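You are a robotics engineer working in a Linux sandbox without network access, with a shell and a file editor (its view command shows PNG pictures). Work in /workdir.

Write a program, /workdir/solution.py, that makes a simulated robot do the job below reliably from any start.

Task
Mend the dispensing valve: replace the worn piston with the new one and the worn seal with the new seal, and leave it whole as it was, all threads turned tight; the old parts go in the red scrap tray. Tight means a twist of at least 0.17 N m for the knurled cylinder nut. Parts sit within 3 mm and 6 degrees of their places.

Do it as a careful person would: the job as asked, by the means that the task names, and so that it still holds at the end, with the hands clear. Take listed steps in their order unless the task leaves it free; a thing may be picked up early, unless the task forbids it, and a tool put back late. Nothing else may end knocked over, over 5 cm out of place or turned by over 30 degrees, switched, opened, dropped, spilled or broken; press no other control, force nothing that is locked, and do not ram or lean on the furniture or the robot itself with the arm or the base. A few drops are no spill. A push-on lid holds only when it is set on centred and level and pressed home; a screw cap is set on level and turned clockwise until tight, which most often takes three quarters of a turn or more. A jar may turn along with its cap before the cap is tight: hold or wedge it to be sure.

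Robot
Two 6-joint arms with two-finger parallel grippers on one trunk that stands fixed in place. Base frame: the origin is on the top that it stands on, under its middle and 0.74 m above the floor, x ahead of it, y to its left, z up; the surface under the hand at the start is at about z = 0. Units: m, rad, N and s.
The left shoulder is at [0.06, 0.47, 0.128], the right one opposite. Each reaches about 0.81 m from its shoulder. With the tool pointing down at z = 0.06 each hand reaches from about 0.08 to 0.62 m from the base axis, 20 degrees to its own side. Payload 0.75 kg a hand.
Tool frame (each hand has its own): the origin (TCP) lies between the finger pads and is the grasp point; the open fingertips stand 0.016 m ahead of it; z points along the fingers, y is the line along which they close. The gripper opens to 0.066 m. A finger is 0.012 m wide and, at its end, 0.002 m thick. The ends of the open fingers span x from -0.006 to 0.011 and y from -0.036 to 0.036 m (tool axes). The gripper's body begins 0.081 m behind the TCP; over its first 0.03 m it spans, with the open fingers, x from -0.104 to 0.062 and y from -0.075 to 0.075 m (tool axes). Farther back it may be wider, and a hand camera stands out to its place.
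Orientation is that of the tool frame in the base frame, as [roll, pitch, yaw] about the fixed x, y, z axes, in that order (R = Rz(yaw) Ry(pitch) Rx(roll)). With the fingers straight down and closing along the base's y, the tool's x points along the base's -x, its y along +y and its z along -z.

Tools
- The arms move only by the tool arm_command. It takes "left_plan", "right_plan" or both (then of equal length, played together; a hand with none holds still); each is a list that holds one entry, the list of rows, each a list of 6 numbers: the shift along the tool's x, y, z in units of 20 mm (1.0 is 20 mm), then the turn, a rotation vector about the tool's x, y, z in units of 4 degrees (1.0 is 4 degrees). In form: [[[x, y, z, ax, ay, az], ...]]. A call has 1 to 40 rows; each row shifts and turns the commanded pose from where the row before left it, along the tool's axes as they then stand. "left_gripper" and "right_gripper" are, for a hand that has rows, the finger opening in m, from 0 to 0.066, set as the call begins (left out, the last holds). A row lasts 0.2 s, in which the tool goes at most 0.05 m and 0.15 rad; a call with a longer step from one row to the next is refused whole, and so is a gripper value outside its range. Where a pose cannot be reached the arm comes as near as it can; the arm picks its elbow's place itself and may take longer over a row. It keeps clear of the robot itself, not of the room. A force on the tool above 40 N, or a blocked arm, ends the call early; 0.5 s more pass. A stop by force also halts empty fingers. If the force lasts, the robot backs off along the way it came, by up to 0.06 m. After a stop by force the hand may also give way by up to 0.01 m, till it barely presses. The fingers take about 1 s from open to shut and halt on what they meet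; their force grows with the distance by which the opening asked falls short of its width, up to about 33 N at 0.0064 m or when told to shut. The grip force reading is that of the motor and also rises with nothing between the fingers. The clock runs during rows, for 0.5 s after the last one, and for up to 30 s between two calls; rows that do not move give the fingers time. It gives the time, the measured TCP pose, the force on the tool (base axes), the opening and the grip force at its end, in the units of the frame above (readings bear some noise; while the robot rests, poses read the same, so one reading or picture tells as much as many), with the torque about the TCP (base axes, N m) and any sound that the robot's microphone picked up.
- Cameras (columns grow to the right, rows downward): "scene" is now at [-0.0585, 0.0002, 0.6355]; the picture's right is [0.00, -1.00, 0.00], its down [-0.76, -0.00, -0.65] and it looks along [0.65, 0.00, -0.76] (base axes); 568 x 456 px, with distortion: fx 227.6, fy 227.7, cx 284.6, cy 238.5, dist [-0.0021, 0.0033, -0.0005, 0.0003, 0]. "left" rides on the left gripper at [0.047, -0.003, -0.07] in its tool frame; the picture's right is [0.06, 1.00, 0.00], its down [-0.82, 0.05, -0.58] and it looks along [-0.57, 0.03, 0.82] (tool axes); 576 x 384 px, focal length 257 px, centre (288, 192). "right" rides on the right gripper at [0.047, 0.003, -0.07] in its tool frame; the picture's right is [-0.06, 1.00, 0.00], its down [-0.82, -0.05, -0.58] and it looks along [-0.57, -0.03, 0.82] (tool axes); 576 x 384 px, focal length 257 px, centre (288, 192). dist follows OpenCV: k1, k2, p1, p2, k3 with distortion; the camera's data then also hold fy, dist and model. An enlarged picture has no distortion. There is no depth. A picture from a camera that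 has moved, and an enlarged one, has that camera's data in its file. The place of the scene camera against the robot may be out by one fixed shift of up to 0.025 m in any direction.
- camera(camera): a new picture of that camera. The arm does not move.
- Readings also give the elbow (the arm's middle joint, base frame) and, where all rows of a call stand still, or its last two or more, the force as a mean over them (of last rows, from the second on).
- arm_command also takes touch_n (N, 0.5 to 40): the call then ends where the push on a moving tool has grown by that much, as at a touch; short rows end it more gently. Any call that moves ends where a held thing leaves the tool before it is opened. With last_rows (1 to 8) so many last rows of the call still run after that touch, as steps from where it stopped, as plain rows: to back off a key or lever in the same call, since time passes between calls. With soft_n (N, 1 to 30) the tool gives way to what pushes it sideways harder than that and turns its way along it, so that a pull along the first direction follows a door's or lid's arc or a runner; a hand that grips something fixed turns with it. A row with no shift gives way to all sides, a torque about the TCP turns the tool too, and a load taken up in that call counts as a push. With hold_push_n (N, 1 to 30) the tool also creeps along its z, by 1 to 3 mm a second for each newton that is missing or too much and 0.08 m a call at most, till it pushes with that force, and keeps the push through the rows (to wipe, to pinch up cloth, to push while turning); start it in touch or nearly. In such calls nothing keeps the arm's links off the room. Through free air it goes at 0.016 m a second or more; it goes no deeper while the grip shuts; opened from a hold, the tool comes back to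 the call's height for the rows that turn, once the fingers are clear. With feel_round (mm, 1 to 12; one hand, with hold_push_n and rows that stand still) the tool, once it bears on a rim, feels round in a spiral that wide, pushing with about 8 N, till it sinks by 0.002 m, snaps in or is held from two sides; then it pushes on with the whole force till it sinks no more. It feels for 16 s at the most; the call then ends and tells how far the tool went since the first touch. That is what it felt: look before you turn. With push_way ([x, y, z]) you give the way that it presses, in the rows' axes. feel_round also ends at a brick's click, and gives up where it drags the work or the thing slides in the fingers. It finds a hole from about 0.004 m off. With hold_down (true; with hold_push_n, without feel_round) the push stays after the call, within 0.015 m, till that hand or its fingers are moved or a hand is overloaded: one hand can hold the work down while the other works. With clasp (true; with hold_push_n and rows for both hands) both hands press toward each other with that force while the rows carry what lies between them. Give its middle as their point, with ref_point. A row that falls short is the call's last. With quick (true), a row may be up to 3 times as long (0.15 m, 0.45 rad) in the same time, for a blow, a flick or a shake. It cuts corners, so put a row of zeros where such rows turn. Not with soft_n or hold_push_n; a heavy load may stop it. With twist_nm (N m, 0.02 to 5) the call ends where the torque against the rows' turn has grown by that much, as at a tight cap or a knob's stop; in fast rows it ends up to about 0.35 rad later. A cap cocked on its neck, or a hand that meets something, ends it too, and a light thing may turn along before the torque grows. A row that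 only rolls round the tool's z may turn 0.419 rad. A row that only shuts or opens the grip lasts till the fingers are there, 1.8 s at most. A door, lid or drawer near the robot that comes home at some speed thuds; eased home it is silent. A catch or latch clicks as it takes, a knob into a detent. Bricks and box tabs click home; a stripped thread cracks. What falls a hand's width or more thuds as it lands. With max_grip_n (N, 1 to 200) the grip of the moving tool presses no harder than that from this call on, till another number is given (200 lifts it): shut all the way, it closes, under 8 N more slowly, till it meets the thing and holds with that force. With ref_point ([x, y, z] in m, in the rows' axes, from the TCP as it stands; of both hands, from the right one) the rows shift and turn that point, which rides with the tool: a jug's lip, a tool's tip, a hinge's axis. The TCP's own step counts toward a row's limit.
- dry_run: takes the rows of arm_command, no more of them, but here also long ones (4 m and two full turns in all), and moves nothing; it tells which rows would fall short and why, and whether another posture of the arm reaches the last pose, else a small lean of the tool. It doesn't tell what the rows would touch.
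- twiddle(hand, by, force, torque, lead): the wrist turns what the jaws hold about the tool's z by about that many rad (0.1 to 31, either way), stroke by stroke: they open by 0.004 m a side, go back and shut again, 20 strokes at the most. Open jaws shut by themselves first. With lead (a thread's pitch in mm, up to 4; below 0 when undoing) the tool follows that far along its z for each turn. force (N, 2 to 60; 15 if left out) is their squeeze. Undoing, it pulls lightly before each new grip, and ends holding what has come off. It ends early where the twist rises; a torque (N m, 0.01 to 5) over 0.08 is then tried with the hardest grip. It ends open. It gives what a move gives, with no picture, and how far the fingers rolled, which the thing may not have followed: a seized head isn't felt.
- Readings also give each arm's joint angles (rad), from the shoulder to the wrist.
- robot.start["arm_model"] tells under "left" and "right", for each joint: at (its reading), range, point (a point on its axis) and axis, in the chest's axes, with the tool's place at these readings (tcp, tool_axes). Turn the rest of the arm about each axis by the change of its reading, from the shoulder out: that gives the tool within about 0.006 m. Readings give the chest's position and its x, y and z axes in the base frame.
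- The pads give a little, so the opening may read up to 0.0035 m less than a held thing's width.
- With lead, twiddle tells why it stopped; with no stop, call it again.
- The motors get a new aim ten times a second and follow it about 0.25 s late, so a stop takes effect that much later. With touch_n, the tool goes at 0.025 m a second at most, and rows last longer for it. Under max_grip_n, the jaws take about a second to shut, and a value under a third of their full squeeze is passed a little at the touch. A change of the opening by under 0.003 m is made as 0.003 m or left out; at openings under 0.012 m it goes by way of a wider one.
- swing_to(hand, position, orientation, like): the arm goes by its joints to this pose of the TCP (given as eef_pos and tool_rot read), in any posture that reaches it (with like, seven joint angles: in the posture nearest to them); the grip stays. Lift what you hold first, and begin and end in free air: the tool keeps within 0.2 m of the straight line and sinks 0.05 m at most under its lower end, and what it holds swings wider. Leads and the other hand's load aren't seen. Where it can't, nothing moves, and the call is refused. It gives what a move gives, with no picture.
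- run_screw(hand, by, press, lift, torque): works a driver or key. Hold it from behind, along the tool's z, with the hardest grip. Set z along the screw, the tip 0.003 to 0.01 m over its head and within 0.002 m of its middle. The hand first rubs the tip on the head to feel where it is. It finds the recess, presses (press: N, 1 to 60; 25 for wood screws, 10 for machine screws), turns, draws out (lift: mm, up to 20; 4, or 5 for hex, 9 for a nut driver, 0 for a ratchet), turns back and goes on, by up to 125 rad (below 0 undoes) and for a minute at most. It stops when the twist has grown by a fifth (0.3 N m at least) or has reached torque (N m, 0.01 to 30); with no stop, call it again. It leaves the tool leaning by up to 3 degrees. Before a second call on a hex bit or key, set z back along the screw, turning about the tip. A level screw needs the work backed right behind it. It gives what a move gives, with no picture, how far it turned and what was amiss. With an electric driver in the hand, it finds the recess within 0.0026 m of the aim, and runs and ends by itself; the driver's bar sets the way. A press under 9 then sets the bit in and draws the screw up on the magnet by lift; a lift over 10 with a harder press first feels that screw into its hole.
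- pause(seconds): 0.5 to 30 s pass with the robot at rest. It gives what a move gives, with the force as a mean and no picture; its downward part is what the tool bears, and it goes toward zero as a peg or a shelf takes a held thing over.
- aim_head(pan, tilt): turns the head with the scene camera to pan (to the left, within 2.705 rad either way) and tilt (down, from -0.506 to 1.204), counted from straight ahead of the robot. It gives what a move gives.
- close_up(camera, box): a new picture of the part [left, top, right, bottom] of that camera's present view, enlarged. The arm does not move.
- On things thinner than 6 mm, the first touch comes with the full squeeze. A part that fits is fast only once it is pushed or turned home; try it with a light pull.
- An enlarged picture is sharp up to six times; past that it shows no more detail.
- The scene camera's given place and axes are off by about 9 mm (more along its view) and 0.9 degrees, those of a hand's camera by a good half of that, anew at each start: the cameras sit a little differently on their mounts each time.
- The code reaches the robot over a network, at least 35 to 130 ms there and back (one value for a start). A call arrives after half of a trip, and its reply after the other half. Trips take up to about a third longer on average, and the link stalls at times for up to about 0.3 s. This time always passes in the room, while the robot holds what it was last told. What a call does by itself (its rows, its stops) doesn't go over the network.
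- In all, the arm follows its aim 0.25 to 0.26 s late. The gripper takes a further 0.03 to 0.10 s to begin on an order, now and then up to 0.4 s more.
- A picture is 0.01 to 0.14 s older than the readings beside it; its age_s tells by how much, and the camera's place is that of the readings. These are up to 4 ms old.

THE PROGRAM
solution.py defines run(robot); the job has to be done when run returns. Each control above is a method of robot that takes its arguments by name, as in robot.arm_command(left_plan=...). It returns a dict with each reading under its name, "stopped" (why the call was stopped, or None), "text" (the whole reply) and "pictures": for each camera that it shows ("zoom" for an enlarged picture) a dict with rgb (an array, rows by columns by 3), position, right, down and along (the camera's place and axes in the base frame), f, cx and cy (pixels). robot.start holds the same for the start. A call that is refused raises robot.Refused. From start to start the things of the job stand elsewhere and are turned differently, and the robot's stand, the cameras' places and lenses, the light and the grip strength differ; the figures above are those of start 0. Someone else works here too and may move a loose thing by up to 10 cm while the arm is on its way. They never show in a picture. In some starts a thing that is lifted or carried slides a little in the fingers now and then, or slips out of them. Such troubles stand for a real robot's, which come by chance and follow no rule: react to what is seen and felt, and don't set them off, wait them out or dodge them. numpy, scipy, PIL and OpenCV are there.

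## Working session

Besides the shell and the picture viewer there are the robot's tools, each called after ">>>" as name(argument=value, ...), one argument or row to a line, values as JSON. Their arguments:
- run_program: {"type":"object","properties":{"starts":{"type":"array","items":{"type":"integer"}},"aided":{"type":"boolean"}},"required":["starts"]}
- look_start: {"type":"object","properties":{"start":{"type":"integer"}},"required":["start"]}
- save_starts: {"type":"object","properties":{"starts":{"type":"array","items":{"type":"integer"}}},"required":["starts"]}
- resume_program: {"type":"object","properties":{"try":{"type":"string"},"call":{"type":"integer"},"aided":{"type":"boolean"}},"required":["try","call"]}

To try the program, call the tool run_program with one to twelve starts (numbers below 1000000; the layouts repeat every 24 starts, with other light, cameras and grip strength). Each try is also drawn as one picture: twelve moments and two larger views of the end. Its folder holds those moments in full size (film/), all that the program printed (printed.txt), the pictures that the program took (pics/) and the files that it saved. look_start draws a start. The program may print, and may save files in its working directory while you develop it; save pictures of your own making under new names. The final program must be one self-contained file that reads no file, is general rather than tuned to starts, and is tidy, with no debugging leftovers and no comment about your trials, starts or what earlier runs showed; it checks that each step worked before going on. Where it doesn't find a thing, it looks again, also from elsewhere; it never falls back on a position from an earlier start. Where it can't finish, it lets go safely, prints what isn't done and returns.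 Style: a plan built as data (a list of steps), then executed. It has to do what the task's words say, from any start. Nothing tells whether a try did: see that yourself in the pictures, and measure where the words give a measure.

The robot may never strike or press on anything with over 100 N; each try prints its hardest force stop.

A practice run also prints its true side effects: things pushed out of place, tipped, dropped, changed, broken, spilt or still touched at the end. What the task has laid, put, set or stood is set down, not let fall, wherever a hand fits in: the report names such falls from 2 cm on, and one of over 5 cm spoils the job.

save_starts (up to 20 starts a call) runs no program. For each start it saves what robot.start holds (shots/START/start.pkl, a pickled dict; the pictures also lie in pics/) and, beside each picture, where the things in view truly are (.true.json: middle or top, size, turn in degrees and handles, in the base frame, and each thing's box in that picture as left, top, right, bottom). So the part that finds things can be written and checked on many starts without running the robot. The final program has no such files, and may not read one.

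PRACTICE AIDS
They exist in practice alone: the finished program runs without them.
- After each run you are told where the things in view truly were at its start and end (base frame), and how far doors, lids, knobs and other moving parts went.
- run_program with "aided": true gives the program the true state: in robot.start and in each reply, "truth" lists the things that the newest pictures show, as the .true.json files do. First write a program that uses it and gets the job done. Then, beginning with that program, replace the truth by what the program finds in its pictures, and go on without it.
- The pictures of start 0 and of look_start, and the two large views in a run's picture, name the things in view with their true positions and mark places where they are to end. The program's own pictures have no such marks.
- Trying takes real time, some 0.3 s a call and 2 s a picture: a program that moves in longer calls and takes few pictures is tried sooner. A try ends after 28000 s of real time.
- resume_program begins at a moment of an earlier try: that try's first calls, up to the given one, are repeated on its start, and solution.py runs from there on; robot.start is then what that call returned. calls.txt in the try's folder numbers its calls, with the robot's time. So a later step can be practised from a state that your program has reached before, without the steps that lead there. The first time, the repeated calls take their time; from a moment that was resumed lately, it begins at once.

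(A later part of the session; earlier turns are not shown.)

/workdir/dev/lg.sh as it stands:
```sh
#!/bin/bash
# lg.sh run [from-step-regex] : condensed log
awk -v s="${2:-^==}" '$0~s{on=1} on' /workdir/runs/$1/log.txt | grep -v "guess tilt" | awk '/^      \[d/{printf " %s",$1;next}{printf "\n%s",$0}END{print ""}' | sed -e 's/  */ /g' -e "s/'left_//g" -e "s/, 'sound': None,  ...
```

```bash
cd /workdir/dev; cat bench.py plan.py
```

```text
from arm import *
# ---------------------------------------------------------------- the bench and what is where on it

class Thing:
    """One thing: its pose T in the valve's frame if that is known, or the arm that holds it and that arm's grasp.

    A part of the valve has a seat, and meets it so much higher as its entry says.
    """

    def __init__(self, name, kind, seat=None, entry=0, seated=False):
        self.name, self.kind, self.entry, self.seated = name, kind, entry * MM, seated
        self.seat = None if seat is None else pose(np.array(seat) * MM)
        self.T = self.seat if seated else None
        self.arm = self.grasp = self.last_seen = None

    @property
    def pose(self):
        return self.arm.tool @ inv(self.grasp) if self.arm else self.T

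    @property
    def middle(self):
        return apply(self.pose, self.kind.anchor)

    @property
    def height(self):
        """How far it is above its seat."""
        return self.pose[2, 3] - self.seat[2, 3]

    def over_seat(self, within):
        return np.linalg.norm((self.pose - self.seat)[:2, 3]) < within

    def lost(self):
        self.last_seen = self.last_seen if self.pose is None else self.middle * [1, 1, 0]
        self.T, self.arm, self.seated = None, None, False

    def seen_at(self, T):
        """Takes a new pose, turned about its own axis so as to be most like the old one."""
        if self.T is not None:
            turn = inv(T) @ self.T
            turn = np.arctan2(turn[1, 0] - turn[0, 1], turn[0, 0] + turn[1, 1])
            T = spun(T, self.kind.step * round(turn / self.kind.step))
        self.T = T


class Head:
    """The scene camera; fix takes the poses that it gives into the valve's frame."""

    def __init__(self, robot):
        self.robot, self.mat, self.fix, self.whole = robot, mat_tint(robot.start["pictures"]["scene"]), np.eye(4), None

    def turn(self, pan, tilt):
        self.robot.aim_head(pan=pan, tilt=tilt)
        self.picture()

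    def picture(self, at=None, radius=0.0):
        if at is None:
            picture = self.whole = self.robot.camera(camera="scene")["pictures"]["scene"]
        else:
            box = View(self.whole).box(apply(inv(self.fix), at), radius)
            picture = self.robot.close_up(camera="scene", box=box)["pictures"]["zoom"]
        view = View(picture, mat=self.mat)
        view.T = self.fix @ view.T
        return view


class Bench:
    """The robot and the things round it."""

    def __init__(self, robot):
        self.robot, self.head = robot, Head(robot)
        self.left, self.right = self.arms = Arm(robot, "left"), Arm(robot, "right")
        self.things = {thing.name: thing for thing in (
            Thing("left nut", NUT, (0, STUD, 124), 9, True), Thing("right nut", NUT, (0, -STUD, 124), 9, True),
            Thing("cylinder", CYLINDER, (0, 0, 72), 61, True), Thing("spring", SPRING, (0, 0, 98), 10, True),
            Thing("worn piston", WORN_PISTON, (0, 0, 50), 34, True), Thing("worn seal", WORN_SEAL, (0, 0, 62), 10, True),
            Thing("tray", TRAY), Thing("holder", HOLDER),
            Thing("new piston", PISTON, (0, 0, 50), 34), Thing("new seal", SEAL, (0, 0, 62), 10))}
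        self.clutter, self.bare = np.zeros((0, 3)), np.zeros((0, 3))

    def held_by(self, arm):
        return next((thing for thing in self.things.values() if thing.arm is arm), None)

    def valve(self, but=None):
        """The solids of the valve as far as it is put together, with their poses."""
        parts = [thing for thing in self.things.values() if thing.seated and thing is not but]
        if self.things["cylinder"].seated:
            parts = [thing for thing in parts if thing.kind in (CYLINDER, NUT)]
        return [(STAND, np.eye(4))] + [(thing.kind.shape, thing.T) for thing in parts]

    def loose(self, but=None):
        return [(thing.kind.shape, thing.pose) for thing in self.things.values()
                if not thing.seated and thing is not but and thing.pose is not None]

    def screens(self, camera, but=None):
        """All that may hide something from a camera."""
        robot = [camera.fingers] if camera in self.arms else self.left.body() + self.right.body()
        return self.valve(but) + self.loose(but) + robot

    def cloud(self, but=None):
        """Points on all that the hand has to keep clear of."""
        solids = self.valve(but) + self.loose(but) + [(HEAD_POLE, self.left.base)]
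        return np.vstack([apply(T, shape.skin) for shape, T in solids] + [self.clutter])

    def find_valve(self, camera, view, near, reach):
        """The valve's pose in the frame of a view, found by its blue cylinder, or None."""
        lift, T = pose(self.things["cylinder"].seat[:3, 3]), view.T
        view.T = inv(lift) @ T
        best = (0.5, None)
        for point in candidates(view, CYLINDER, [], near, reach)[:3]:
            close = camera.picture(apply(lift, point), 0.11)
            seen = close.T
            for _, guess in guesses(view, CYLINDER, [], point)[:6]:
                close.T = inv(guess) @ seen
                match = register(close, self.valve(), [camera.fingers] if camera in self.arms else [], 0.01,
                                 (0.03, 0.05 if camera in self.arms else 0.016), (6, 5, 4, 3, 2, 1.5, 1, 0.7))
                log("  valve? share %.2f n %d" % (match.share, match.count), guess[:3, 3] * 1000, "yaw %.2f" % rotvec(guess)[2], match.numbers * 1000)  #dev
                if match.share > best[0]:
                    best = match.share, seen @ inv(close.T)
                    keep("valve", close, self.valve())  #dev
                if best[0] > 0.65:
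                    break
            if best[1] is not None:
                break
        view.T = T
        return best[1]

    def look(self, arm):
        """Corrects where the arm thinks its hand is, by the valve in its camera's picture."""
        view = arm.picture()
        before = view.T  #dev
        if not arm.calibrated:
            valve = self.find_valve(arm, view, np.zeros(3), 0.1)
            if valve is None:
                return False
            view.T = inv(valve) @ view.T
        match = register(view, self.valve(), self.loose() + [arm.fingers])
        log("   look share %.2f n %d" % (match.share, match.count), gap(before @ inv(arm.mount), view.T @ inv(arm.mount)) * 1000); keep("look", view, self.valve(), self.loose() + [arm.fingers])  #dev
        good = match.share > 0.5 and match.count > 40
        if good:
            arm.learn(view.T, match.information)
        return good

    def seek(self, camera, view, thing, near=(0, -0.03, 0), reach=0.36):
        """Searches a view for a loose thing, with a closer look at each likely patch."""
        known, best = self.screens(camera, thing), (0.42, None)
        for point in candidates(view, thing.kind, known, near, reach)[:5]:
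            close = camera.picture(point, 2 * thing.kind.radius + 0.02)
            sure, T = identify(close, thing.kind, known, point, 0.003 if camera in self.arms else 0.0003)
            log("   seek", thing.name, point * 1000, "sure %.2f" % sure); keep("seek", close, [(thing.kind.shape, T)] if sure else [], known)  #dev
            best = max(best, (sure, T), key=lambda pair: pair[0])
            if best[0] > 0.55:
                break
        if best[1] is not None:
            self.note(thing, best[1])
        return best[1] is not None

    def note(self, thing, T):
        """Takes in where a loose thing was seen; what is in the tray goes with it."""
        if thing.kind is TRAY and thing.T is not None:
            for part in filter(self.scrapped, list(self.things.values())):
                part.T = moved(part.T, (T - thing.T)[:3, 3])
        thing.seen_at(T)
        self.clutter = self.clutter[np.linalg.norm((self.clutter - thing.middle)[:, :2], axis=1) > 1.5 * thing.kind.radius + 0.01]

    def glance(self):
        """Checks with the head that the loose things are where they were, and searches for those that are not."""
        view = self.head.picture(np.array([0, 0.02, 0]), 0.33)
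        keep("glance", view, self.loose(), self.valve())  #dev
        for thing in self.things.values():
            if thing.seated or thing.arm or self.scrapped(thing):
                continue
            if thing.T is not None:
                colour, judged = colour_score(view, thing.kind, thing.T, self.screens(self.head, thing))
                if judged < 0.5 or colour > (0.4 if thing.kind is TRAY else -0.5):
                    continue
                log("   gone:", thing.name, "colour %.2f judged %.2f" % (colour, judged))  #dev
                thing.last_seen = thing.middle
            if thing.last_seen is None or not self.seek(self.head, view, thing, thing.last_seen, 0.16):
                if not self.seek(self.head, view, thing, reach=0.45 if thing.kind is TRAY else 0.36):
                    thing.lost()

    def port_shows(self):
        """Whether the head sees the cylinder's port on the side that faces the robot."""
        port = apply(self.things["cylinder"].seat, PORT)
        view = self.head.picture(port, 0.04)
        keep("port", view, self.valve())  #dev
        return (tints(view.colours(view.project([[port]])))[0, 0] - view.mat)[1] < CYLINDER.tint[1] / 2

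    def scrapped(self, thing):
        tray = self.things["tray"]
        if thing.kind not in (WORN_PISTON, WORN_SEAL) or thing.T is None or thing.arm or tray.T is None:
            return False
        return bool(np.all(np.abs(apply(inv(tray.T), thing.middle)) < [0.06, 0.045, 0.05]))

    def chart(self):
        """Notes with the head where the mat is bare and what else stands on it."""
        view = self.head.picture()
        known = self.screens(self.head)
        chart = Chart(view, known, (0.1, 0, 0), 0.6, 0.005)
        chart.other *= ~chart.shadow(known, 0.012)
        self.clutter = clutter(chart)
        self.bare = chart.points[::4, ::4][~chart.widen(~chart.mat | chart.hidden, 0.04)[::4, ::4]]
from bench import *
# ---------------------------------------------------------------- planning

LEANS = np.radians(np.arange(-165, 181, 15))
HANDOVER = np.array([0.16, 0.0, 0.0])


def first(pair):
    return pair[0]


def rise(T):
    """How far a thing at T goes straight up before it is carried: clear of the studs if it is on the valve."""
    return max(0.145 - T[2, 3], 0.02) if np.linalg.norm(T[:2, 3]) < 0.04 and T[2, 3] > 0.04 else 0.035


def room(tool, width, cloud, floor=-1.0):
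    """The room round a hand at a pose; for the fingers, only what stands above the floor counts."""
    local = apply(inv(tool), cloud)
    near = np.all(np.abs(local - [-0.02, 0, -0.11]) < [0.12, 0.11, 0.16], axis=1)
    fingers = fingers_shape(round(width, 3)).distance(local[near & (cloud[:, 2] > floor)])
    return min(fingers, HAND.distance(local[near]) - 0.004, HAND.bottom(tool) - 0.006, 0.03)


def forearm_room(arm, q, cloud):
    _, elbow, wrist = apply(arm.base, arm.chain.bones(q))
    along = np.clip((cloud - elbow) @ (wrist - elbow) / np.sum((wrist - elbow) ** 2), 0, 1)
    return np.linalg.norm(cloud - elbow - np.outer(along, wrist - elbow), axis=1).min(initial=1) - 0.045


def posture(arm, tools, width, cloud, floor=-1.0):
    """What it costs the arm to take its tool through some poses; endless if it cannot, or has no room."""
    slant, shoulder = angle(tools[0][:3, 2], -EZ), apply(arm.base, arm.chain.points[1])
    stretch = max(np.linalg.norm(apply(tool, -EZ * WRIST) - shoulder) for tool in tools)
    if slant > 1.0 or stretch > 0.59:
        return np.inf
    space = 1
    for tool in tools:
        space = min(space, room(tool, width, cloud, floor))
        if space < 0.004:
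            return np.inf
    q = arm.angles(tools[0])
    if q is None or q[4] < 0.35 or abs(q[3]) > 1.3 or abs(q[5]) > 2.9 or np.any(q[1:5] > arm.chain.limits[1, 1:5] - 0.08):
        return np.inf
    if forearm_room(arm, q, cloud) < 0.01:
        return np.inf
    return slant ** 2 + 0.6 * (1 - space / 0.03) ** 3 + 8 * max(stretch - 0.56, 0) + 0.02 * q[5] ** 2 + 0.05 * q[3] ** 2


def stance(arm, thing, poses, grasp, cloud):
    """Of some poses of a thing, the one at which the arm holds it best by a grasp: (cost, pose)."""
    best, kind = (np.inf, None), thing.kind
    for T in poses:
        tool = T @ grasp
        if abs(tool[2, 1]) > 0.15 or tool[2, 2] > -0.5:
            continue
        tips = fingers_shape(round(kind.opening, 3)).bottom(tool)
        if tips > kind.shape.bottom(T):
            near = cloud[np.abs(cloud - tool[:3, 3]).max(1) < 0.3]
            tools = [tool, backed(tool), moved(tool, EZ * rise(T))]
            best = min(best, (posture(arm, tools, kind.opening, near, tips - 0.0005), T), key=first)
    return best


def bare_spots(bench, thing, count, handover=False):
    """Places on the mat with room round them: to park a thing, or to hand it over to the left arm."""
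    away = np.linalg.norm((bench.bare - apply(bench.left.base, bench.left.chain.points[1]))[:, :2], axis=1)
    spots = bench.bare[(away > 0.27) & (away < 0.54)]
    free = cKDTree(bench.cloud(thing)[:, :2]).query(spots[:, :2])[0] - thing.kind.radius
    middle = np.linalg.norm(spots - apply(bench.left.base, HANDOVER), axis=1)
    cost = middle if handover else np.linalg.norm(spots, axis=1) + 2 * np.maximum(0.15 - middle, 0)
    cost = cost + 4 * np.maximum(0.055 - free, 0) + 100 * (free < 0.02 + 0.02 * handover)
    for other in bench.things.values():
        if other.kind in (PISTON, SEAL) and other is not thing and other.T is not None and not other.seated:
            cost += 2 * np.maximum(0.12 - np.linalg.norm((spots - other.middle)[:, :2], axis=1), 0)
    chosen = []
    for k in np.argsort(cost):
        if cost[k] < 100 and len(chosen) < count and all(np.linalg.norm(spots[k] - spot) > 0.05 for spot in chosen):
            chosen.append(spots[k])
    return chosen


def rests(kind, spots, tilt):
    """The poses in which a thing may be set down on some spots."""
    return [kind.lying(spot, tilt, heading) for spot in spots for heading in kind.headings(tilt, np.radians(30))]


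def spins(kind, poses):
    return [alike for T in poses for alike in kind.alike(T)]


def parking_places(bench, thing, any_way=False):
    kind, spots = thing.kind, bare_spots(bench, thing, 2)
    return spins(kind, [T for tilt in (kind.tilts if any_way else [kind.laid]) for T in rests(kind, spots, tilt)])


def tray_places(bench, thing):
    """The poses in the tray that keep the thing clear of the walls and of what is in it."""
    tray, cloud, kind = bench.things["tray"].T, bench.cloud(thing), thing.kind
    cloud = cloud[(cloud[:, 2] > 0.012) & (np.linalg.norm(cloud - tray[:3, 3], axis=1) < 0.1)]
    spots = [apply(tray, [x, 0, 0]) * [1, 1, 0] + EZ * 0.004 for x in (-0.04, -0.02, 0, 0.02, 0.04)]
    return spins(kind, [T for T in rests(kind, spots, kind.laid) if kind.shape.distance(apply(inv(T), cloud)) > 0.009])


def seat_places(bench, thing):
    return thing.kind.alike(thing.seat) if thing.kind.round else [thing.seat]


def picks(arm, thing, T, cloud, most=np.pi):
    """For each lean of the hand by which the arm can take a thing that is at T: (cost, lean, the pose spun to suit)."""
    kind = thing.kind
    found = [(lean, stance(arm, thing, kind.alike(T), kind.grasp(lean), cloud)) for lean in LEANS if abs(lean) < most + 0.01]
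    return sorted([(cost, lean, T) for lean, (cost, T) in found if cost < np.inf], key=first)


def direct(bench, thing, places, on_valve):
    """The best grasp by which the left arm can take a thing to one of some places, or None."""
    arm, kind, cloud, best = bench.left, thing.kind, bench.cloud(thing), (np.inf, None)
    for cost, lean, T in picks(arm, thing, thing.T, cloud, kind.lean if on_valve else np.pi):
        if cost < best[0]:
            grasp = inv(thing.T) @ T @ kind.grasp(lean)
            cost += stance(arm, thing, places, kind.grasp(lean) if kind.round else grasp, cloud)[0]
            best = min(best, (cost, grasp), key=first)
    return best[1]


def relay(bench, thing):
    """A move by either arm to a place on the mat from which the thing is easier to fit: (arm, grasp, places), or None."""
    kind, cloud, tilt = thing.kind, bench.cloud(thing), angle(thing.T[:3, 2], EZ)
    ways = [(cost + 0.2 * (arm is bench.right), arm, lean, T) for arm in bench.arms for cost, lean, T in picks(arm, thing, thing.T, cloud)]
    tilts = [laid for laid in kind.tilts if kind.laid <= laid <= max(tilt + 0.1, kind.laid)]
    spots, best = bare_spots(bench, thing, 6, True), (np.inf, None)
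    for laid in tilts:
        least = 3 * max(laid - 0.8 - kind.lean, 0)
        for place in rests(kind, spots, laid):
            options = [(cost + stance(arm, thing, kind.alike(place), kind.grasp(lean), cloud)[0], arm, lean, T)
                       for cost, arm, lean, T in ways if cost + least < best[0]]
            cost, arm, lean, T = min(options, key=first, default=(np.inf, None, 0, None))
            if cost + least < best[0]:
                cost += min([more + turn ** 2 + 2 * (abs(turn) > kind.lean + 0.01) for more, turn, _ in
                             picks(bench.left, thing, place, cloud, max(laid, kind.lean))], default=np.inf)
                best = min(best, (cost, (arm, inv(thing.T) @ T @ kind.grasp(lean), kind.alike(place))), key=first)
    return best[1]


def route(bench, arm, goal):
    """Joint angles that take the arm, with what it holds, to the goal's; the shoulder lifts it over what is between."""
    held = bench.held_by(arm)
    cloud = bench.cloud(held)

    def space(q):
        tool = arm.tool_at(q, arm.errors)
        least = min(room(tool, arm.width, cloud), forearm_room(arm, q, cloud), tool[2, 3] - 0.016)
        if held:
            T, shape = tool @ inv(held.grasp), held.kind.shape
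            least = min(least, shape.bottom(T), shape.distance(apply(inv(T), cloud[np.abs(cloud - T[:3, 3]).max(1) < 0.1])))
        return least

    def clear(path, need):
        return all(space(q) > need for q in path)

    def tops(q):
        """The points above one end that can be reached with nearly as much room as there is at that end."""
        need, below = min(space(q) / 2, 0.008), q
        for lift in (0, 0.05, 0.1, 0.16, 0.24, 0.34, 0.5):
            top = q - [0, lift, 0, 0, 0, 0]
            if lift and not clear(arm.between(below, top, 0.015), need):
                return
            below = top
            if space(top) > 0.02:
                yield lift, top

    ends = list(tops(goal))
    for _, up, a, back, b in sorted([(up + back, up, a, back, b) for up, a in tops(arm.q) for back, b in ends], key=first):
        if clear(arm.between(a, b, 0.02), 0.02):
            rising, sinking = arm.between(arm.q, a, 0.018) + [a], [b] + arm.between(b, goal, 0.018)
            return rising * bool(up) + arm.between(a, b, 0.04) + sinking * bool(back)
    raise Trouble("the %s arm has no free way" % arm.side)


def viewpoint(bench, arm, at, yaw, slant, distance):
    """A pose, as near as may be to a yaw and a slant, from which the hand camera has a point in sight; or None."""
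    cloud, best = bench.cloud(), (np.inf, None)
    for turn in np.radians([0, -25, 25, -50, 50]):
        for more in (0, -0.25, -0.5):
            R = down(yaw + turn) @ rot(EY * (slant + more))
            tool = pose(at - R @ [0.015, 0, distance], R)
            if room(tool, 0.066, cloud) > 0.025 and posture(arm, [tool], 0.066, cloud) < np.inf:
                best = min(best, (turn ** 2 + 3 * more ** 2, tool), key=first)
    return best[1]
```

```bash
cd /workdir/dev; cat model.py find.py kin.py geo.py
```

```text
from see import *
# ---------------------------------------------------------------- the things (sizes in mm, origin under the middle)

STUD = 29
PORT = np.array([-24, 0, 38]) * MM


def stand_shape():
    """The bolted part of the valve: plate, legs, body and the two studs."""
    shape = Shape().box((-24, 24), (-38, 38), (40, 72)).box((-39.1, 39.1), (-65.1, 65.1), (0, 6.5), "xy", (1,))
    for side in (-1, 1):
        shape.box((-21, 21), (24 * side, 38 * side), (8, 40), "z")
        shape.ring(6, 9, (-27, 54 * side)).ring(6, 9, (27, 54 * side))
        shape.drum(2.95, (72, 130.5), (0, side * STUD), rings=(0,)).ring(1.85, 133.1, (0, side * STUD))
    return shape.ring(12.25, 72)


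def piston_shape():
    shape = Shape().drum(17.03, (35.9, 46.7)).ring(15.87, 48).ring(17.03, 39).ring(17.03, 42.5)
    shape.drum(7.03, (48, 56.4)).ring(5.55, 58)
    return shape.drum(3, (5, 34.7), rings=()).drum(1.3, (0, 5), rings=(0,), wall=False)


def seal_shape():
    return Shape().drum(11.03, (1.3, 22)).drum(9.7, (0, 1.3), rings=(), wall=False).ring(11.03, 4.4).ring(11.03, 7.3)


def tray_shape():
    shape = Shape().box((-66, 66), (-51, 51), (0, 4), "")
    for side in (-1, 1):
        shape.box((-69, 69), (50 * side, 54 * side), (0, 28), "").line((-58, 54 * side, 28), (58, 54 * side, 28))
        shape.box((65 * side, 69 * side), (-54, 54), (0, 28), "").line((69 * side, -43, 28), (69 * side, 43, 28))
    return shape


def finger_edges(width):
    shape = Shape()
    for side in (-1, 1):
        for a, b in (((7.7, -0.11, 16), (-1.78, -0.11, 16)), ((-1.78, -0.11, 16), (-14.57, 3.5, -20)),
                     ((8.52, 2.74, 14), (12.33, 11.16, -5))):
            shape.line(*[(x, side * (width / MM / 2 + y), z) for x, y, z in (a, b)])
    return shape


@lru_cache(maxsize=32)
def fingers_shape(width):
    shape = Shape()
    for side in (-1, 1):
        sections = ((16, -1.8, 8.6, 1.8), (-20, -14.6, 15.3, 18), (-55, -27, 22, 36), (-81, -36, 24, 42))
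        shape.solid([(x, side * (width / MM / 2 + y), z) for z, x0, x1, thick in sections
                     for x in (x0, x1) for y in (0, thick)], 0.6)
    return shape


HAND = (Shape().box((-104, 62), (-30, 30), (-111, -81)).box((-40, 35), (-75, 75), (-111, -81))
        .box((30, 64), (-22, 22), (-90, -58)).box((-50, 50), (-50, 50), (-240, -111)))
STAND = stand_shape()
HEAD_POLE = Shape().drum(50, (0, 250))
LINK = Shape().box((-45, 45), (-45, 45), (-40, 340))


class Kind:
    """How a thing looks, how it comes to rest on the mat, and how it is held.

    Tint is against the mat's. Anchor and radius give the middle and the size of its bulk. Tilts are its ways of lying
    and laid the one in which it is set down (degrees). A round thing looks alike all round its own z. The fingers take
    it across its width at the height of its grip, its axis crossing the tool's x at pad. On the valve the hand may lean
    by so many degrees against that axis.
    """

    def __init__(self, shape, tint, anchor, radius, tilts=(0,), laid=0, round=True, width=0, grip=0, lean=0, pad=2):
        self.shape, self.tint, self.round = shape, np.array(tint), round
        self.anchor, self.radius, self.width, self.grip = EZ * anchor * MM, radius * MM, width * MM, grip * MM
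        self.tilts, self.laid, self.lean = np.radians(tilts), np.radians(laid), np.radians(lean)
        self.step = np.pi / 12 if round else np.pi
        self.opening = min(self.width + 0.014, 0.066)
        self.pad, self.height = np.array([pad, 0, 10.5]) * MM, np.vstack(shape.corners)[:, 2].max()

    def lying(self, at, tilt=0.0, heading=0.0):
        """Its pose at rest with the anchor over a point of the surface."""
        R = rot(EZ * heading) @ rot(EY * tilt)
        return pose(at - R @ self.anchor * [1, 1, 0] - EZ * self.shape.bottom(pose(R=R)), R)

    def headings(self, tilt, step):
        if abs(np.sin(tilt)) > 0.01:
            return np.arange(0, 2 * np.pi, step)
        return [0.0] if self.round else np.arange(-np.pi / 2, np.pi / 2, step)

    def alike(self, T):
        """The poses that cannot be told from T."""
        return [spun(T, turn) for turn in np.arange(0, 6.28, self.step)]

    def grasp(self, lean):
        """The tool's pose in the thing's own frame; the fingers close along its x."""
        return pose(EZ * self.grip, down(-np.pi / 2) @ rot(EY * lean)) @ pose(-self.pad)


GREY = (0.23, 0.08)
SQUAT = dict(tilts=(0, 90, 180))
TOPPLING = dict(tilts=(0, 66, 90, 136, 180), laid=66)
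SEAL = Kind(seal_shape().ring(3.13, 21.3), GREY, 11, 12, width=21, grip=17.5, **SQUAT)
WORN_SEAL = Kind(seal_shape().ring(4.55, 22), (0.5, -0.28), 11, 12, width=21, grip=17.5, **SQUAT)
PISTON = Kind(piston_shape(), (0.18, 0.05), 41, 16, width=33, grip=41, lean=45, **TOPPLING)
WORN_PISTON = Kind(piston_shape(), (0.3, -0.03), 41, 16, width=33, grip=41, lean=45, **TOPPLING)
SPRING = Kind(Coil(8.95, 1.17, 20), (0.38, -0.7), 10, 11, (0, 90), width=19.5, grip=11, lean=30)
NUT = Kind(Shape().drum(10.3, (4, 13.3), rings=()).drum(7.5, (0, 4), rings=()).ring(10.2, 14).ring(3.75, 14),
           GREY, 8, 11, width=20.6, grip=8, pad=0, **SQUAT)
CYLINDER = Kind(Shape().box((-23.9, 23.9), (-38, 38), (0, 52)).ring(3.3, 52, (0, STUD)).ring(3.3, 52, (0, -STUD)),
                (-0.36, 0.58), 26, 34, round=False, width=47.8, grip=33, lean=15)
HOLDER = Kind(Shape().box((-30, 30), (-30, 30), (0, 38), levels=(1,)).ring(3.4, 38), GREY, 19, 36, round=False)
TRAY = Kind(tray_shape(), (1.2, -0.09), 14, 62, round=False)
from model import *
# ---------------------------------------------------------------- finding things in pictures

class Chart:
    """A square of a level plane as a view shows it, seen from straight above; known things hide parts of it."""

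    def __init__(self, view, known, middle, reach, cell):
        self.view, self.middle, self.cell, self.half = view, np.asarray(middle, float), cell, int(reach / cell)
        steps = np.arange(-self.half, self.half + 1) * cell
        self.points = self.middle + np.stack(np.meshgrid(steps, steps, [0], indexing="ij"), -1)[:, :, 0]
        pixels = view.project(self.points)
        self.rgb, self.seen = view.colours(pixels), view.inside(pixels, 1)
        self.tints = tints(self.rgb) - view.mat
        self.mat = self.seen & (np.linalg.norm(self.tints, axis=-1) < 0.13)
        self.red = (self.tints[..., 0] > 0.6) & (self.tints @ [0.4, 1] > 0.27)
        self.hidden = ~self.seen | self.shadow([thing for thing in known if thing[0] is not TRAY.shape], 0.002)
        self.other = np.float32(~self.mat & ~self.red & ~self.hidden)

    def shadow(self, things, grow=0.0):
        """The cells in front of or behind the things."""
        mask, eye = np.zeros(self.seen.shape, np.uint8), self.view.T[:3, 3]
        for shape, T in things:
            for corners in shape.corners:
                ways = apply(T, corners) - eye
                cast = eye + ways * (self.middle[2] - eye[2]) / np.minimum(ways[:, 2:], -0.005)
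                cells = np.clip((cast - self.middle)[:, 1::-1] / self.cell + self.half, -3e4, 3e4)
                cv2.fillConvexPoly(mask, cv2.convexHull(np.int32(np.rint(cells * 16))), 1, cv2.LINE_8, 4)
        return self.widen(mask, grow)

    def widen(self, mask, by):
        size = 2 * int(round(by / self.cell)) + 1
        return cv2.dilate(np.uint8(mask), cv2.getStructuringElement(cv2.MORPH_ELLIPSE, (size, size))) > 0

    def evidence(self, kind):
        """For each cell: 1 for the kind's colour, -1 for another, 0 where the view cannot tell."""
        along, across = np.moveaxis(self.tints @ np.c_[kind.tint, kind.tint[::-1] * [1, -1]] / (kind.tint @ kind.tint), -1, 0)
        likeness = np.clip(5 * np.min([along - 0.4, 2.2 - along, 0.2 + 0.5 * along - np.abs(across)], axis=0), -1, 1)
        likeness[self.red] = 1 if kind is TRAY else -1
        o_ring = (self.tints[..., 0] < -0.12) & (self.tints[..., 1] < 0)
        return np.float32(np.where(self.hidden | o_ring, 0, likeness))

    def scores(self, evidence, inside, kind):
        """How well an outline, laid on each cell in turn, holds the evidence and has bare mat round it."""
        rim = self.widen(inside, 0.9 * kind.radius) & ~self.widen(inside, 0.25 * kind.radius)
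        far = np.abs(np.argwhere(rim) - self.half).max(initial=1)
        part = (slice(self.half - far, self.half + far + 1),) * 2
        total = cv2.filter2D(evidence, -1, np.float32(inside[part]), borderType=cv2.BORDER_CONSTANT)
        total -= cv2.filter2D(self.other, -1, np.float32(rim[part]), borderType=cv2.BORDER_CONSTANT)
        return total * self.cell ** 2 / (np.pi * kind.radius ** 2)


def candidates(view, kind, known, middle, reach):
    """Places within the reach where a patch of the kind's size and colour shows, the likeliest first."""
    chart = Chart(view, known, [middle[0], middle[1], min(kind.anchor[2], 0.025)], reach, kind.radius / 6)
    disc = np.linalg.norm(chart.points - chart.middle, axis=-1) < 1.1 * kind.radius
    scores = chart.scores(chart.evidence(kind), disc, kind)
    peaks = (scores > 0.12) & (scores == cv2.dilate(scores, np.ones((17, 17))))
    return chart.points[peaks][np.argsort(-scores[peaks])]


def on_ray(view, kind, point, tilt, heading):
    """The pose at rest in which the kind's anchor is seen in the direction of a point."""
    height = apply(kind.lying(np.zeros(3), tilt, heading), kind.anchor)[2]
    return kind.lying(view.at_height(view.project(point), height) * [1, 1, 0], tilt, heading)


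def guesses(view, kind, known, point):
    """The poses near a point whose outlines suit the colours best, with their scores, the likeliest first."""
    extent = np.linalg.norm(np.vstack(kind.shape.corners) - kind.anchor, axis=1).max()
    chart = Chart(view, known, point, 1.8 * extent + 1.5 * kind.radius, kind.radius / 14)
    evidence, found, kept = chart.evidence(kind), [], []
    near = np.linalg.norm(chart.points - chart.middle, axis=-1) < 1.2 * kind.radius
    for tilt in kind.tilts:
        for heading in kind.headings(tilt, np.radians(10 if kind.round else 6)):
            inside = chart.shadow([(kind.shape, on_ray(view, kind, point, tilt, heading))])
            scores = np.where(near, chart.scores(evidence, inside, kind), -9)
            found.append((scores.max(), chart.points.reshape(-1, 3)[scores.argmax()], tilt, heading))
    apart = 0.3 if kind.round else 0.1
    for score, at, tilt, heading in sorted(found, key=lambda guess: -guess[0]):
        if score > 0 and len(kept) < 12 and all(tilt != t or np.cos(heading - h) < np.cos(apart) for _, _, t, h in kept):
            kept.append((score, at, tilt, heading))
    return [(score, on_ray(view, kind, *rest)) for score, *rest in kept]


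def refine(view, kind, T, screens, spread, reaches=(2.5, 1.5, 1, 0.6, 0.4), search=0):
    """The pose next to T at which the kind's edges fit the picture, and how well they do."""
    def place(step):
        return nudged(T @ pose(kind.anchor), step) @ pose(-kind.anchor)

    match = fit([(view, kind.shape, place, screens)], spread, np.array(reaches) * MM, search)
    return place(match.numbers), match


def colour_score(view, kind, T, known):
    """The mean evidence within the kind's outline at a pose, and the share of that outline that can be judged."""
    chart = Chart(view, known, apply(T, kind.anchor), 4 * kind.radius, kind.radius / 14)
    evidence = chart.evidence(kind)[chart.shadow([(kind.shape, T)])]
    return evidence.sum() / max(np.count_nonzero(evidence), 1), np.count_nonzero(evidence) / max(len(evidence), 1)


def identify(view, kind, known, point, rise=0.0003, expected=None):
    """The pose of a thing of this kind that lies near a point and how sure that is; rise is the doubt in its height."""
    found, tried = (0.0, None), guesses(view, kind, known, point)
    tried = [((score / tried[0][0]) ** 2, guess) for score, guess in tried]
    for weight, guess in [(1.3, expected)] * (expected is not None) + tried:
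        if weight > max(0.5, found[0]):
            T, match = refine(view, kind, guess, known, [0.004, 0.004, rise, 0.01, 0.01, 0.1])
            colour, judged = colour_score(view, kind, T, known)
            sure = weight * match.share * np.clip(colour + 0.4, 0, 1) * min(1, judged / 0.4)
            log('     guess tilt %.0f weight %.2f share %.2f n %d colour %.2f judged %.2f sure %.2f' % (np.degrees(angle(T[:3, 2], EZ)), weight, match.share, match.count, colour, judged, sure), apply(T, kind.anchor) * 1000)  #dev
            found = max(found, (sure, T), key=lambda pair: pair[0])
    return found


def clutter(chart):
    """Points on the near faces of whatever else stands on the mat, each as tall as the patch that it hides allows."""
    eye, stuff = chart.view.T[:3, 3], cv2.morphologyEx(chart.other, cv2.MORPH_OPEN, np.ones((3, 3)))
    stuff = cv2.morphologyEx(stuff, cv2.MORPH_CLOSE, np.ones((3, 3))) > 0
    ranges, points = np.arange(0.2, 1.0, chart.cell), [np.zeros((0, 3))]
    for bearing in np.arange(-1.0, 0.75, 0.012):
        line = eye * [1, 1, 0] + np.outer(ranges, [np.cos(bearing), np.sin(bearing), 0])
        cells = np.clip(np.rint((line - chart.middle)[:, :2] / chart.cell).astype(int) + chart.half, 0, 2 * chart.half)
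        for first, last in np.flatnonzero(np.diff(np.r_[0, stuff[tuple(cells.T)], 0])).reshape(-1, 2):
            height = min(eye[2] * (1 - ranges[first] / ranges[last - 1]), 0.28)
            points.append(line[first] + np.outer(np.arange(height, 0, -0.008), EZ))
    return np.vstack(points)
from geo import *
# ---------------------------------------------------------------- the arms

JOINTS = [0, 1, 3, 4, 5, 6]
WRIST = 0.2


class Chain:
    """The arm's geometry as the motors' readings give it."""

    def __init__(self, start, side):
        model = start["arm_model"][side]
        chest = pose(start["chest position"], Rotation.from_matrix(np.array(start["chest axes"]).T).as_matrix())
        self.rest = np.array(model["at"])[JOINTS]
        self.limits = np.array(model["range"])[JOINTS].T
        self.points = apply(chest, np.array(model["point"])[JOINTS])
        self.axes = unit(np.array(model["axis"])[JOINTS] @ chest[:3, :3].T)
        self.tool = chest @ pose(model["tcp"], Rotation.from_matrix(np.array(model["tool_axes"]).T).as_matrix())

    def forward(self, q):
        """The tool's pose and its Jacobian."""
        T, axes, points = np.eye(4), [], []
        for axis, point, turn in zip(self.axes, self.points, q - self.rest):
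            axes.append(T[:3, :3] @ axis)
            points.append(apply(T, point))
            R = cv2.Rodrigues(axis * turn)[0]
            T = T @ pose(point - R @ point, R)
        T = T @ self.tool
        return T, np.c_[np.cross(axes, T[:3, 3] - np.array(points)), axes].T

    def solve(self, goal, q):
        """The joint angles next to q that give the pose, or None."""
        for _ in range(40):
            T, J = self.forward(q)
            miss = gap(T, goal)
            if np.abs(miss).max() < 1e-6:
                return q
            step = np.linalg.solve(J.T @ J + 1e-7 * np.eye(6), J.T @ miss)
            q = np.clip(q + step * min(1, 0.4 / np.abs(step).max()), *self.limits)
        return None

    def guess(self, goal):
        """Joint angles from which solve finds the usual posture for a pose."""
        way = apply(goal, -EZ * WRIST) - self.points[1]
        q = np.array([-np.arctan2(way[1], way[0]), 0.2, 1.3, 0, 1.4, 0])
        turn = inv(self.forward(q)[0]) @ goal
        q[5] = -np.arctan2(turn[1, 0] - turn[0, 1], turn[0, 0] + turn[1, 1])
        return q

    def bones(self, q):
        """Where the shoulder, the elbow and the wrist are."""
        turn = rot(self.axes[0] * (q[0] - self.rest[0])) @ rot(self.axes[1] * (q[1] - self.rest[1]))
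        elbow = self.points[1] + turn @ (self.points[2] - self.points[1])
        return np.array([self.points[1], elbow, apply(self.forward(q)[0], -EZ * WRIST)])


def read_pose(reply, side):
    return pose(reply[side + "_eef_pos"], Rotation.from_euler("xyz", reply[side + "_tool_rot"]).as_matrix())
from functools import cached_property, lru_cache

import cv2
import numpy as np
from scipy.spatial import ConvexHull, cKDTree
from scipy.spatial.transform import Rotation

MM = 0.001
EX, EY, EZ = np.eye(3)


# ---------------------------------------------------------------- poses

def unit(v):
    v = np.asarray(v, float)
    return v / np.maximum(np.linalg.norm(v, axis=-1, keepdims=True), 1e-12)


def rot(vector):
    return Rotation.from_rotvec(vector).as_matrix()


def rotvec(R):
    return Rotation.from_matrix(R[:3, :3]).as_rotvec()


def pose(p=(0, 0, 0), R=None):
    T = np.eye(4)
    T[:3, 3] = p
    if R is not None:
        T[:3, :3] = R
    return T


def inv(T):
    return pose(-T[:3, :3].T @ T[:3, 3], T[:3, :3].T)


def apply(T, points):
    return np.asarray(points, float) @ T[:3, :3].T + T[:3, 3]


def moved(T, shift):
    return pose(shift) @ T


def nudged(T, step):
    """T shifted by step[:3] and turned about its own origin by step[3:], in the outer axes."""
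    return pose(T[:3, 3] + step[:3], rot(step[3:]) @ T[:3, :3])


def gap(T, goal):
    """The step for which nudged(T, step) is the goal."""
    return np.r_[goal[:3, 3] - T[:3, 3], rotvec(goal[:3, :3] @ T[:3, :3].T)]


def swing(a, b):
    """The least rotation that turns direction a into direction b."""
    a, b = unit(a), unit(b)
    axis = np.cross(a, b)
    if np.linalg.norm(axis) < 1e-9:
        axis = np.cross(a, EX if abs(a[0]) < 0.9 else EY)
    return rot(unit(axis) * np.arccos(np.clip(a @ b, -1, 1)))


def angle(a, b):
    return float(np.arccos(np.clip(unit(a) @ unit(b), -1, 1)))


def down(yaw):
    """Tool axes with the fingers straight down; at yaw 0 they close along the base's y."""
    return rot(EZ * yaw) @ np.diag([-1.0, 1.0, -1.0])


def backed(tool, by=0.045):
    return tool @ pose(-EZ * by)


def spun(T, turn):
    return T @ pose(R=rot(EZ * turn))
```

```bash
cd /workdir/runs; ls 023_start8 | head -30; cat 023_start8/printed.txt | head; cut -c1-170 023_start8/log.txt | tail -42; cd ../dev; W=150 ./lg.sh 022_start8 '^== 14' | grep -E "run down|measure|sunk" | head -30
```

```text
calls.txt
film
film.png
log.txt
printed.txt
solution.py
766.8 cmd -0.077 q -0.077 lag 0.000 tz 0.03 w 0.0205 [0.2515, 0.0789, 0.1448] None None
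767.6 cmd -0.197 q -0.199 lag -0.021 tz 0.03 w 0.0205 [0.2517, 0.0789, 0.1447] None None
768.3 cmd -0.317 q -0.319 lag -0.021 tz 0.08 w 0.0205 [0.2518, 0.0789, 0.1447] None None
769.1 cmd -0.437 q -0.436 lag 0.010 tz 0.16 w 0.0205 [0.252, 0.079, 0.1447] None None
769.9 cmd -0.557 q -0.548 lag 0.094 tz 0.23 w 0.0203 [0.2521, 0.0792, 0.145] None None
770.7 cmd -0.677 q -0.658 lag 0.198 tz 0.32 w 0.0203 [0.2522, 0.0792, 0.145] None None
771.5 cmd -0.707 q -0.689 lag 0.187 tz 0.30 w 0.0203 [0.2522, 0.0791, 0.145] None None
772.3 cmd -0.737 q -0.721 lag 0.166 tz 0.34 w 0.0203 [0.2522, 0.0791, 0.145] None None
773.1 cmd -0.767 q -0.750 lag 0.177 tz 0.31 w 0.0205 [0.2523, 0.0793, 0.145] None None
773.9 cmd -0.797 q -0.778 lag 0.198 tz 0.35 w 0.0205 [0.2524, 0.0794, 0.145] None None
774.7 cmd -0.827 q -0.810 lag 0.177 tz 0.36 w 0.0205 [0.2525, 0.0795, 0.145] None None
775.5 cmd -0.857 q -0.841 lag 0.166 tz 0.39 w 0.0205 [0.2526, 0.0797, 0.145] None None
776.2 cmd -0.887 q -0.871 lag 0.166 tz 0.35 w 0.0205 [0.2527, 0.0798, 0.1449] None None
777.0 cmd -0.917 q -0.909 lag 0.083 tz 0.12 w 0.0205 [0.253, 0.08, 0.1449] None None
777.8 cmd -0.947 q -0.939 lag 0.083 tz 0.14 w 0.0203 [0.2531, 0.0803, 0.1449] None None
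778.6 cmd -0.977 q -0.972 lag 0.052 tz 0.20 w 0.0203 [0.2533, 0.0806, 0.1449] None None
779.4 cmd -1.007 q -1.002 lag 0.052 tz 0.11 w 0.0200 [0.2536, 0.0807, 0.1449] None None
780.1 cmd -1.037 q -1.026 lag 0.114 tz 0.16 w 0.0200 [0.2539, 0.081, 0.145] None None
780.9 cmd -1.067 q -1.058 lag 0.094 tz 0.26 w 0.0200 [0.2541, 0.0812, 0.145] None None
781.7 cmd -1.097 q -1.093 lag 0.042 tz 0.24 w 0.0200 [0.2544, 0.0814, 0.145] None None
782.5 cmd -1.127 q -1.117 lag 0.104 tz 0.25 w 0.0200 [0.2545, 0.0816, 0.1449] None None
783.3 cmd -1.157 q -1.148 lag 0.094 tz 0.30 w 0.0200 [0.2548, 0.0817, 0.145] None None
784.0 cmd -1.187 q -1.190 lag -0.031 tz 0.07 w 0.0194 [0.2559, 0.082, 0.1451] None None
784.8 cmd -1.217 q -1.216 lag 0.010 tz 0.20 w 0.0194 [0.2561, 0.0821, 0.1451] None None
785.6 cmd -1.247 q -1.248 lag -0.010 tz 0.01 w 0.0192 [0.2564, 0.0822, 0.145] None None
786.4 cmd -1.277 q -1.290 lag -0.135 tz -0.04 w 0.0184 [0.257, 0.0826, 0.1453] None None
787.2 cmd -1.307 q -1.312 lag -0.052 tz 0.02 w 0.0181 [0.2573, 0.0826, 0.1453] None None
788.0 cmd -1.337 q -1.342 lag -0.052 tz -0.02 w 0.0181 [0.2576, 0.0825, 0.145] None None
788.7 cmd -1.367 q -1.368 lag -0.010 tz 0.12 w 0.0178 [0.2579, 0.0825, 0.145] None None
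789.5 cmd -1.397 q -1.396 lag 0.010 tz 0.12 w 0.0178 [0.2583, 0.0825, 0.1449] None None
790.3 cmd -1.427 q -1.431 lag -0.042 tz 0.07 w 0.0173 [0.2588, 0.0826, 0.1452] None None
791.1 cmd -1.457 q -1.456 lag 0.010 tz 0.15 w 0.0173 [0.2591, 0.0826, 0.1452] None None
791.9 cmd -1.487 q -1.477 lag 0.104 tz 0.27 w 0.0173 [0.2592, 0.0827, 0.1452] None None
792.6 cmd -1.517 q -1.497 lag 0.208 tz 0.42 w 0.0173 [0.2593, 0.0826, 0.1452] None None
793.4 cmd -1.547 q -1.527 lag 0.208 tz 0.44 w 0.0173 [0.2595, 0.0823, 0.1451] None None
794.2 cmd -1.577 q -1.553 lag 0.250 tz 0.49 w 0.0173 [0.2596, 0.0822, 0.1451] None None
795.0 cmd -1.607 q -1.578 lag 0.302 tz 0.46 w 0.0173 [0.2597, 0.082, 0.1451] None None
795.8 cmd -1.637 q -1.611 lag 0.270 tz 0.51 w 0.0175 [0.2598, 0.0816, 0.1452] None None
796.5 cmd -1.667 q -1.667 lag 0.000 tz 0.20 w 0.0167 [0.2603, 0.0815, 0.1453] None None
797.3 cmd -1.697 q -1.691 lag 0.062 tz 0.21 w 0.0165 [0.2606, 0.0814, 0.1454] None None
798.1 cmd -1.727 q -1.717 lag 0.104 tz 0.24 w 0.0159 [0.2612, 0.0814, 0.1452] None None
798.9 cmd -1.757 q -1.744 lag 0.135 tz 0.26 w 0.0154 [0.262, 0.0811, 0.1452] None None
 measure right nut share 0.93 n 154 [-0.04 -0.4 -0.22 2.27 0.84 -0.01] [d049]
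 measure right nut share 0.88 n 122 [ 0.36 0.65 0.8 3.81 39.35 -0.17] [d050]
 measure right nut share 1.00 n 112 [ 0.3 0.17 -0.28 29.6 -30.18 -0.24] [d052]
 sunk to [0.17 0.19 6.09] entry 9.000000000000002 tilt [ 9.81 -17.39]
 run down: height 5.6 [ -0.86 -27.88 147.19] twist 0.004 {'clock': 644.5, ft_force': [1.9, -2.6, 4.5], ft_torque': [0.32, 0.24, 0.1], gripper_force': 
 measure right nut share 0.88 n 154 [ 0.72 -0.01 -0.38 5.33 5.26 -0. ] [d053]
 run down: height 4.5 [ -0.19 -28.92 147.22] twist 0.037 {'clock': 659.0, ft_force': [1.1, -4.2, 0.0], ft_torque': [0.17, 0.18, 0.02], gripper_force':
 measure right nut share 0.92 n 154 [ 0.54 0. -0.25 5.24 4.76 0. ] [d054]
 run down: height 3.5 [ 0.29 -29.02 146.23] twist 0.057 {'clock': 669.7, ft_force': [0.9, -2.8, 0.4], ft_torque': [0.11, 0.08, 0.03], gripper_force': 
 measure right nut share 0.91 n 154 [ 0.88 0.17 -0.11 1.78 5.12 0. ] [d055]
 run down: height 2.5 [ 0.39 -29.08 146.06] twist 0.048 {'clock': 680.3, ft_force': [1.1, -0.8, -0.2], ft_torque': [0.11, 0.07, 0.03], gripper_force':
 measure right nut share 0.90 n 154 [ 0.6 -0.2 0.01 1.41 5.34 0.01] [d056]
 run down: height 1.6 [ 0.41 -29.24 143.33] twist 0.044 {'clock': 694.5, ft_force': [2.0, -2.7, 0.1], ft_torque': [-0.19, 0.05, 0.06], gripper_force':
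 measure right nut share 0.90 n 154 [0.67 0.16 0.01 2.69 5.42 0.01] [d057]
 run down: height 0.7 [ 0.6 -29.22 143.17] twist -0.011 {'clock': 705.1, ft_force': [2.0, -4.3, 4.6], ft_torque': [0.32, 0.12, 0.05], gripper_force': 
 measure right nut share 0.90 n 154 [0.56 0.06 0.12 3.16 7.08 0.01] [d058]
 run down: height 0.0 [ 0.02 -28.91 142.62] twist -0.001 {'clock': 719.4, ft_force': [2.7, -3.4, 1.5], ft_torque': [0.12, 0.2, 0.08], gripper_force': 
 measure right nut share 0.86 n 154 [ 0.63 0.1 -0.14 3.55 5.12 0.01] [d059]
 run down: height 0.0 [ 0.85 -29.97 142.07] twist 0.022 {'clock': 731.8, ft_force': [3.9, -7.3, 4.2], ft_torque': [0.27, 0.11, 0.04], gripper_force': 
 measure right nut share 0.86 n 154 [ 0.43 -0.07 -0.42 6.12 4.65 0.01] [d060]
 measure right nut share 0.89 n 153 [ 0.17 0.1 0.69 -3.64 0.74 -0.01] [d062]
 run down: height 0.1 [ -0.06 -29.23 141.16] twist 0.048 {'clock': 762.3, ft_force': [1.3, -5.0, 4.3], ft_torque': [0.23, 0.16, 0.08], gripper_force':
 measure right nut share 0.90 n 154 [-0.03 0.37 -0.19 3.9 4.55 0. ] [d064]
```

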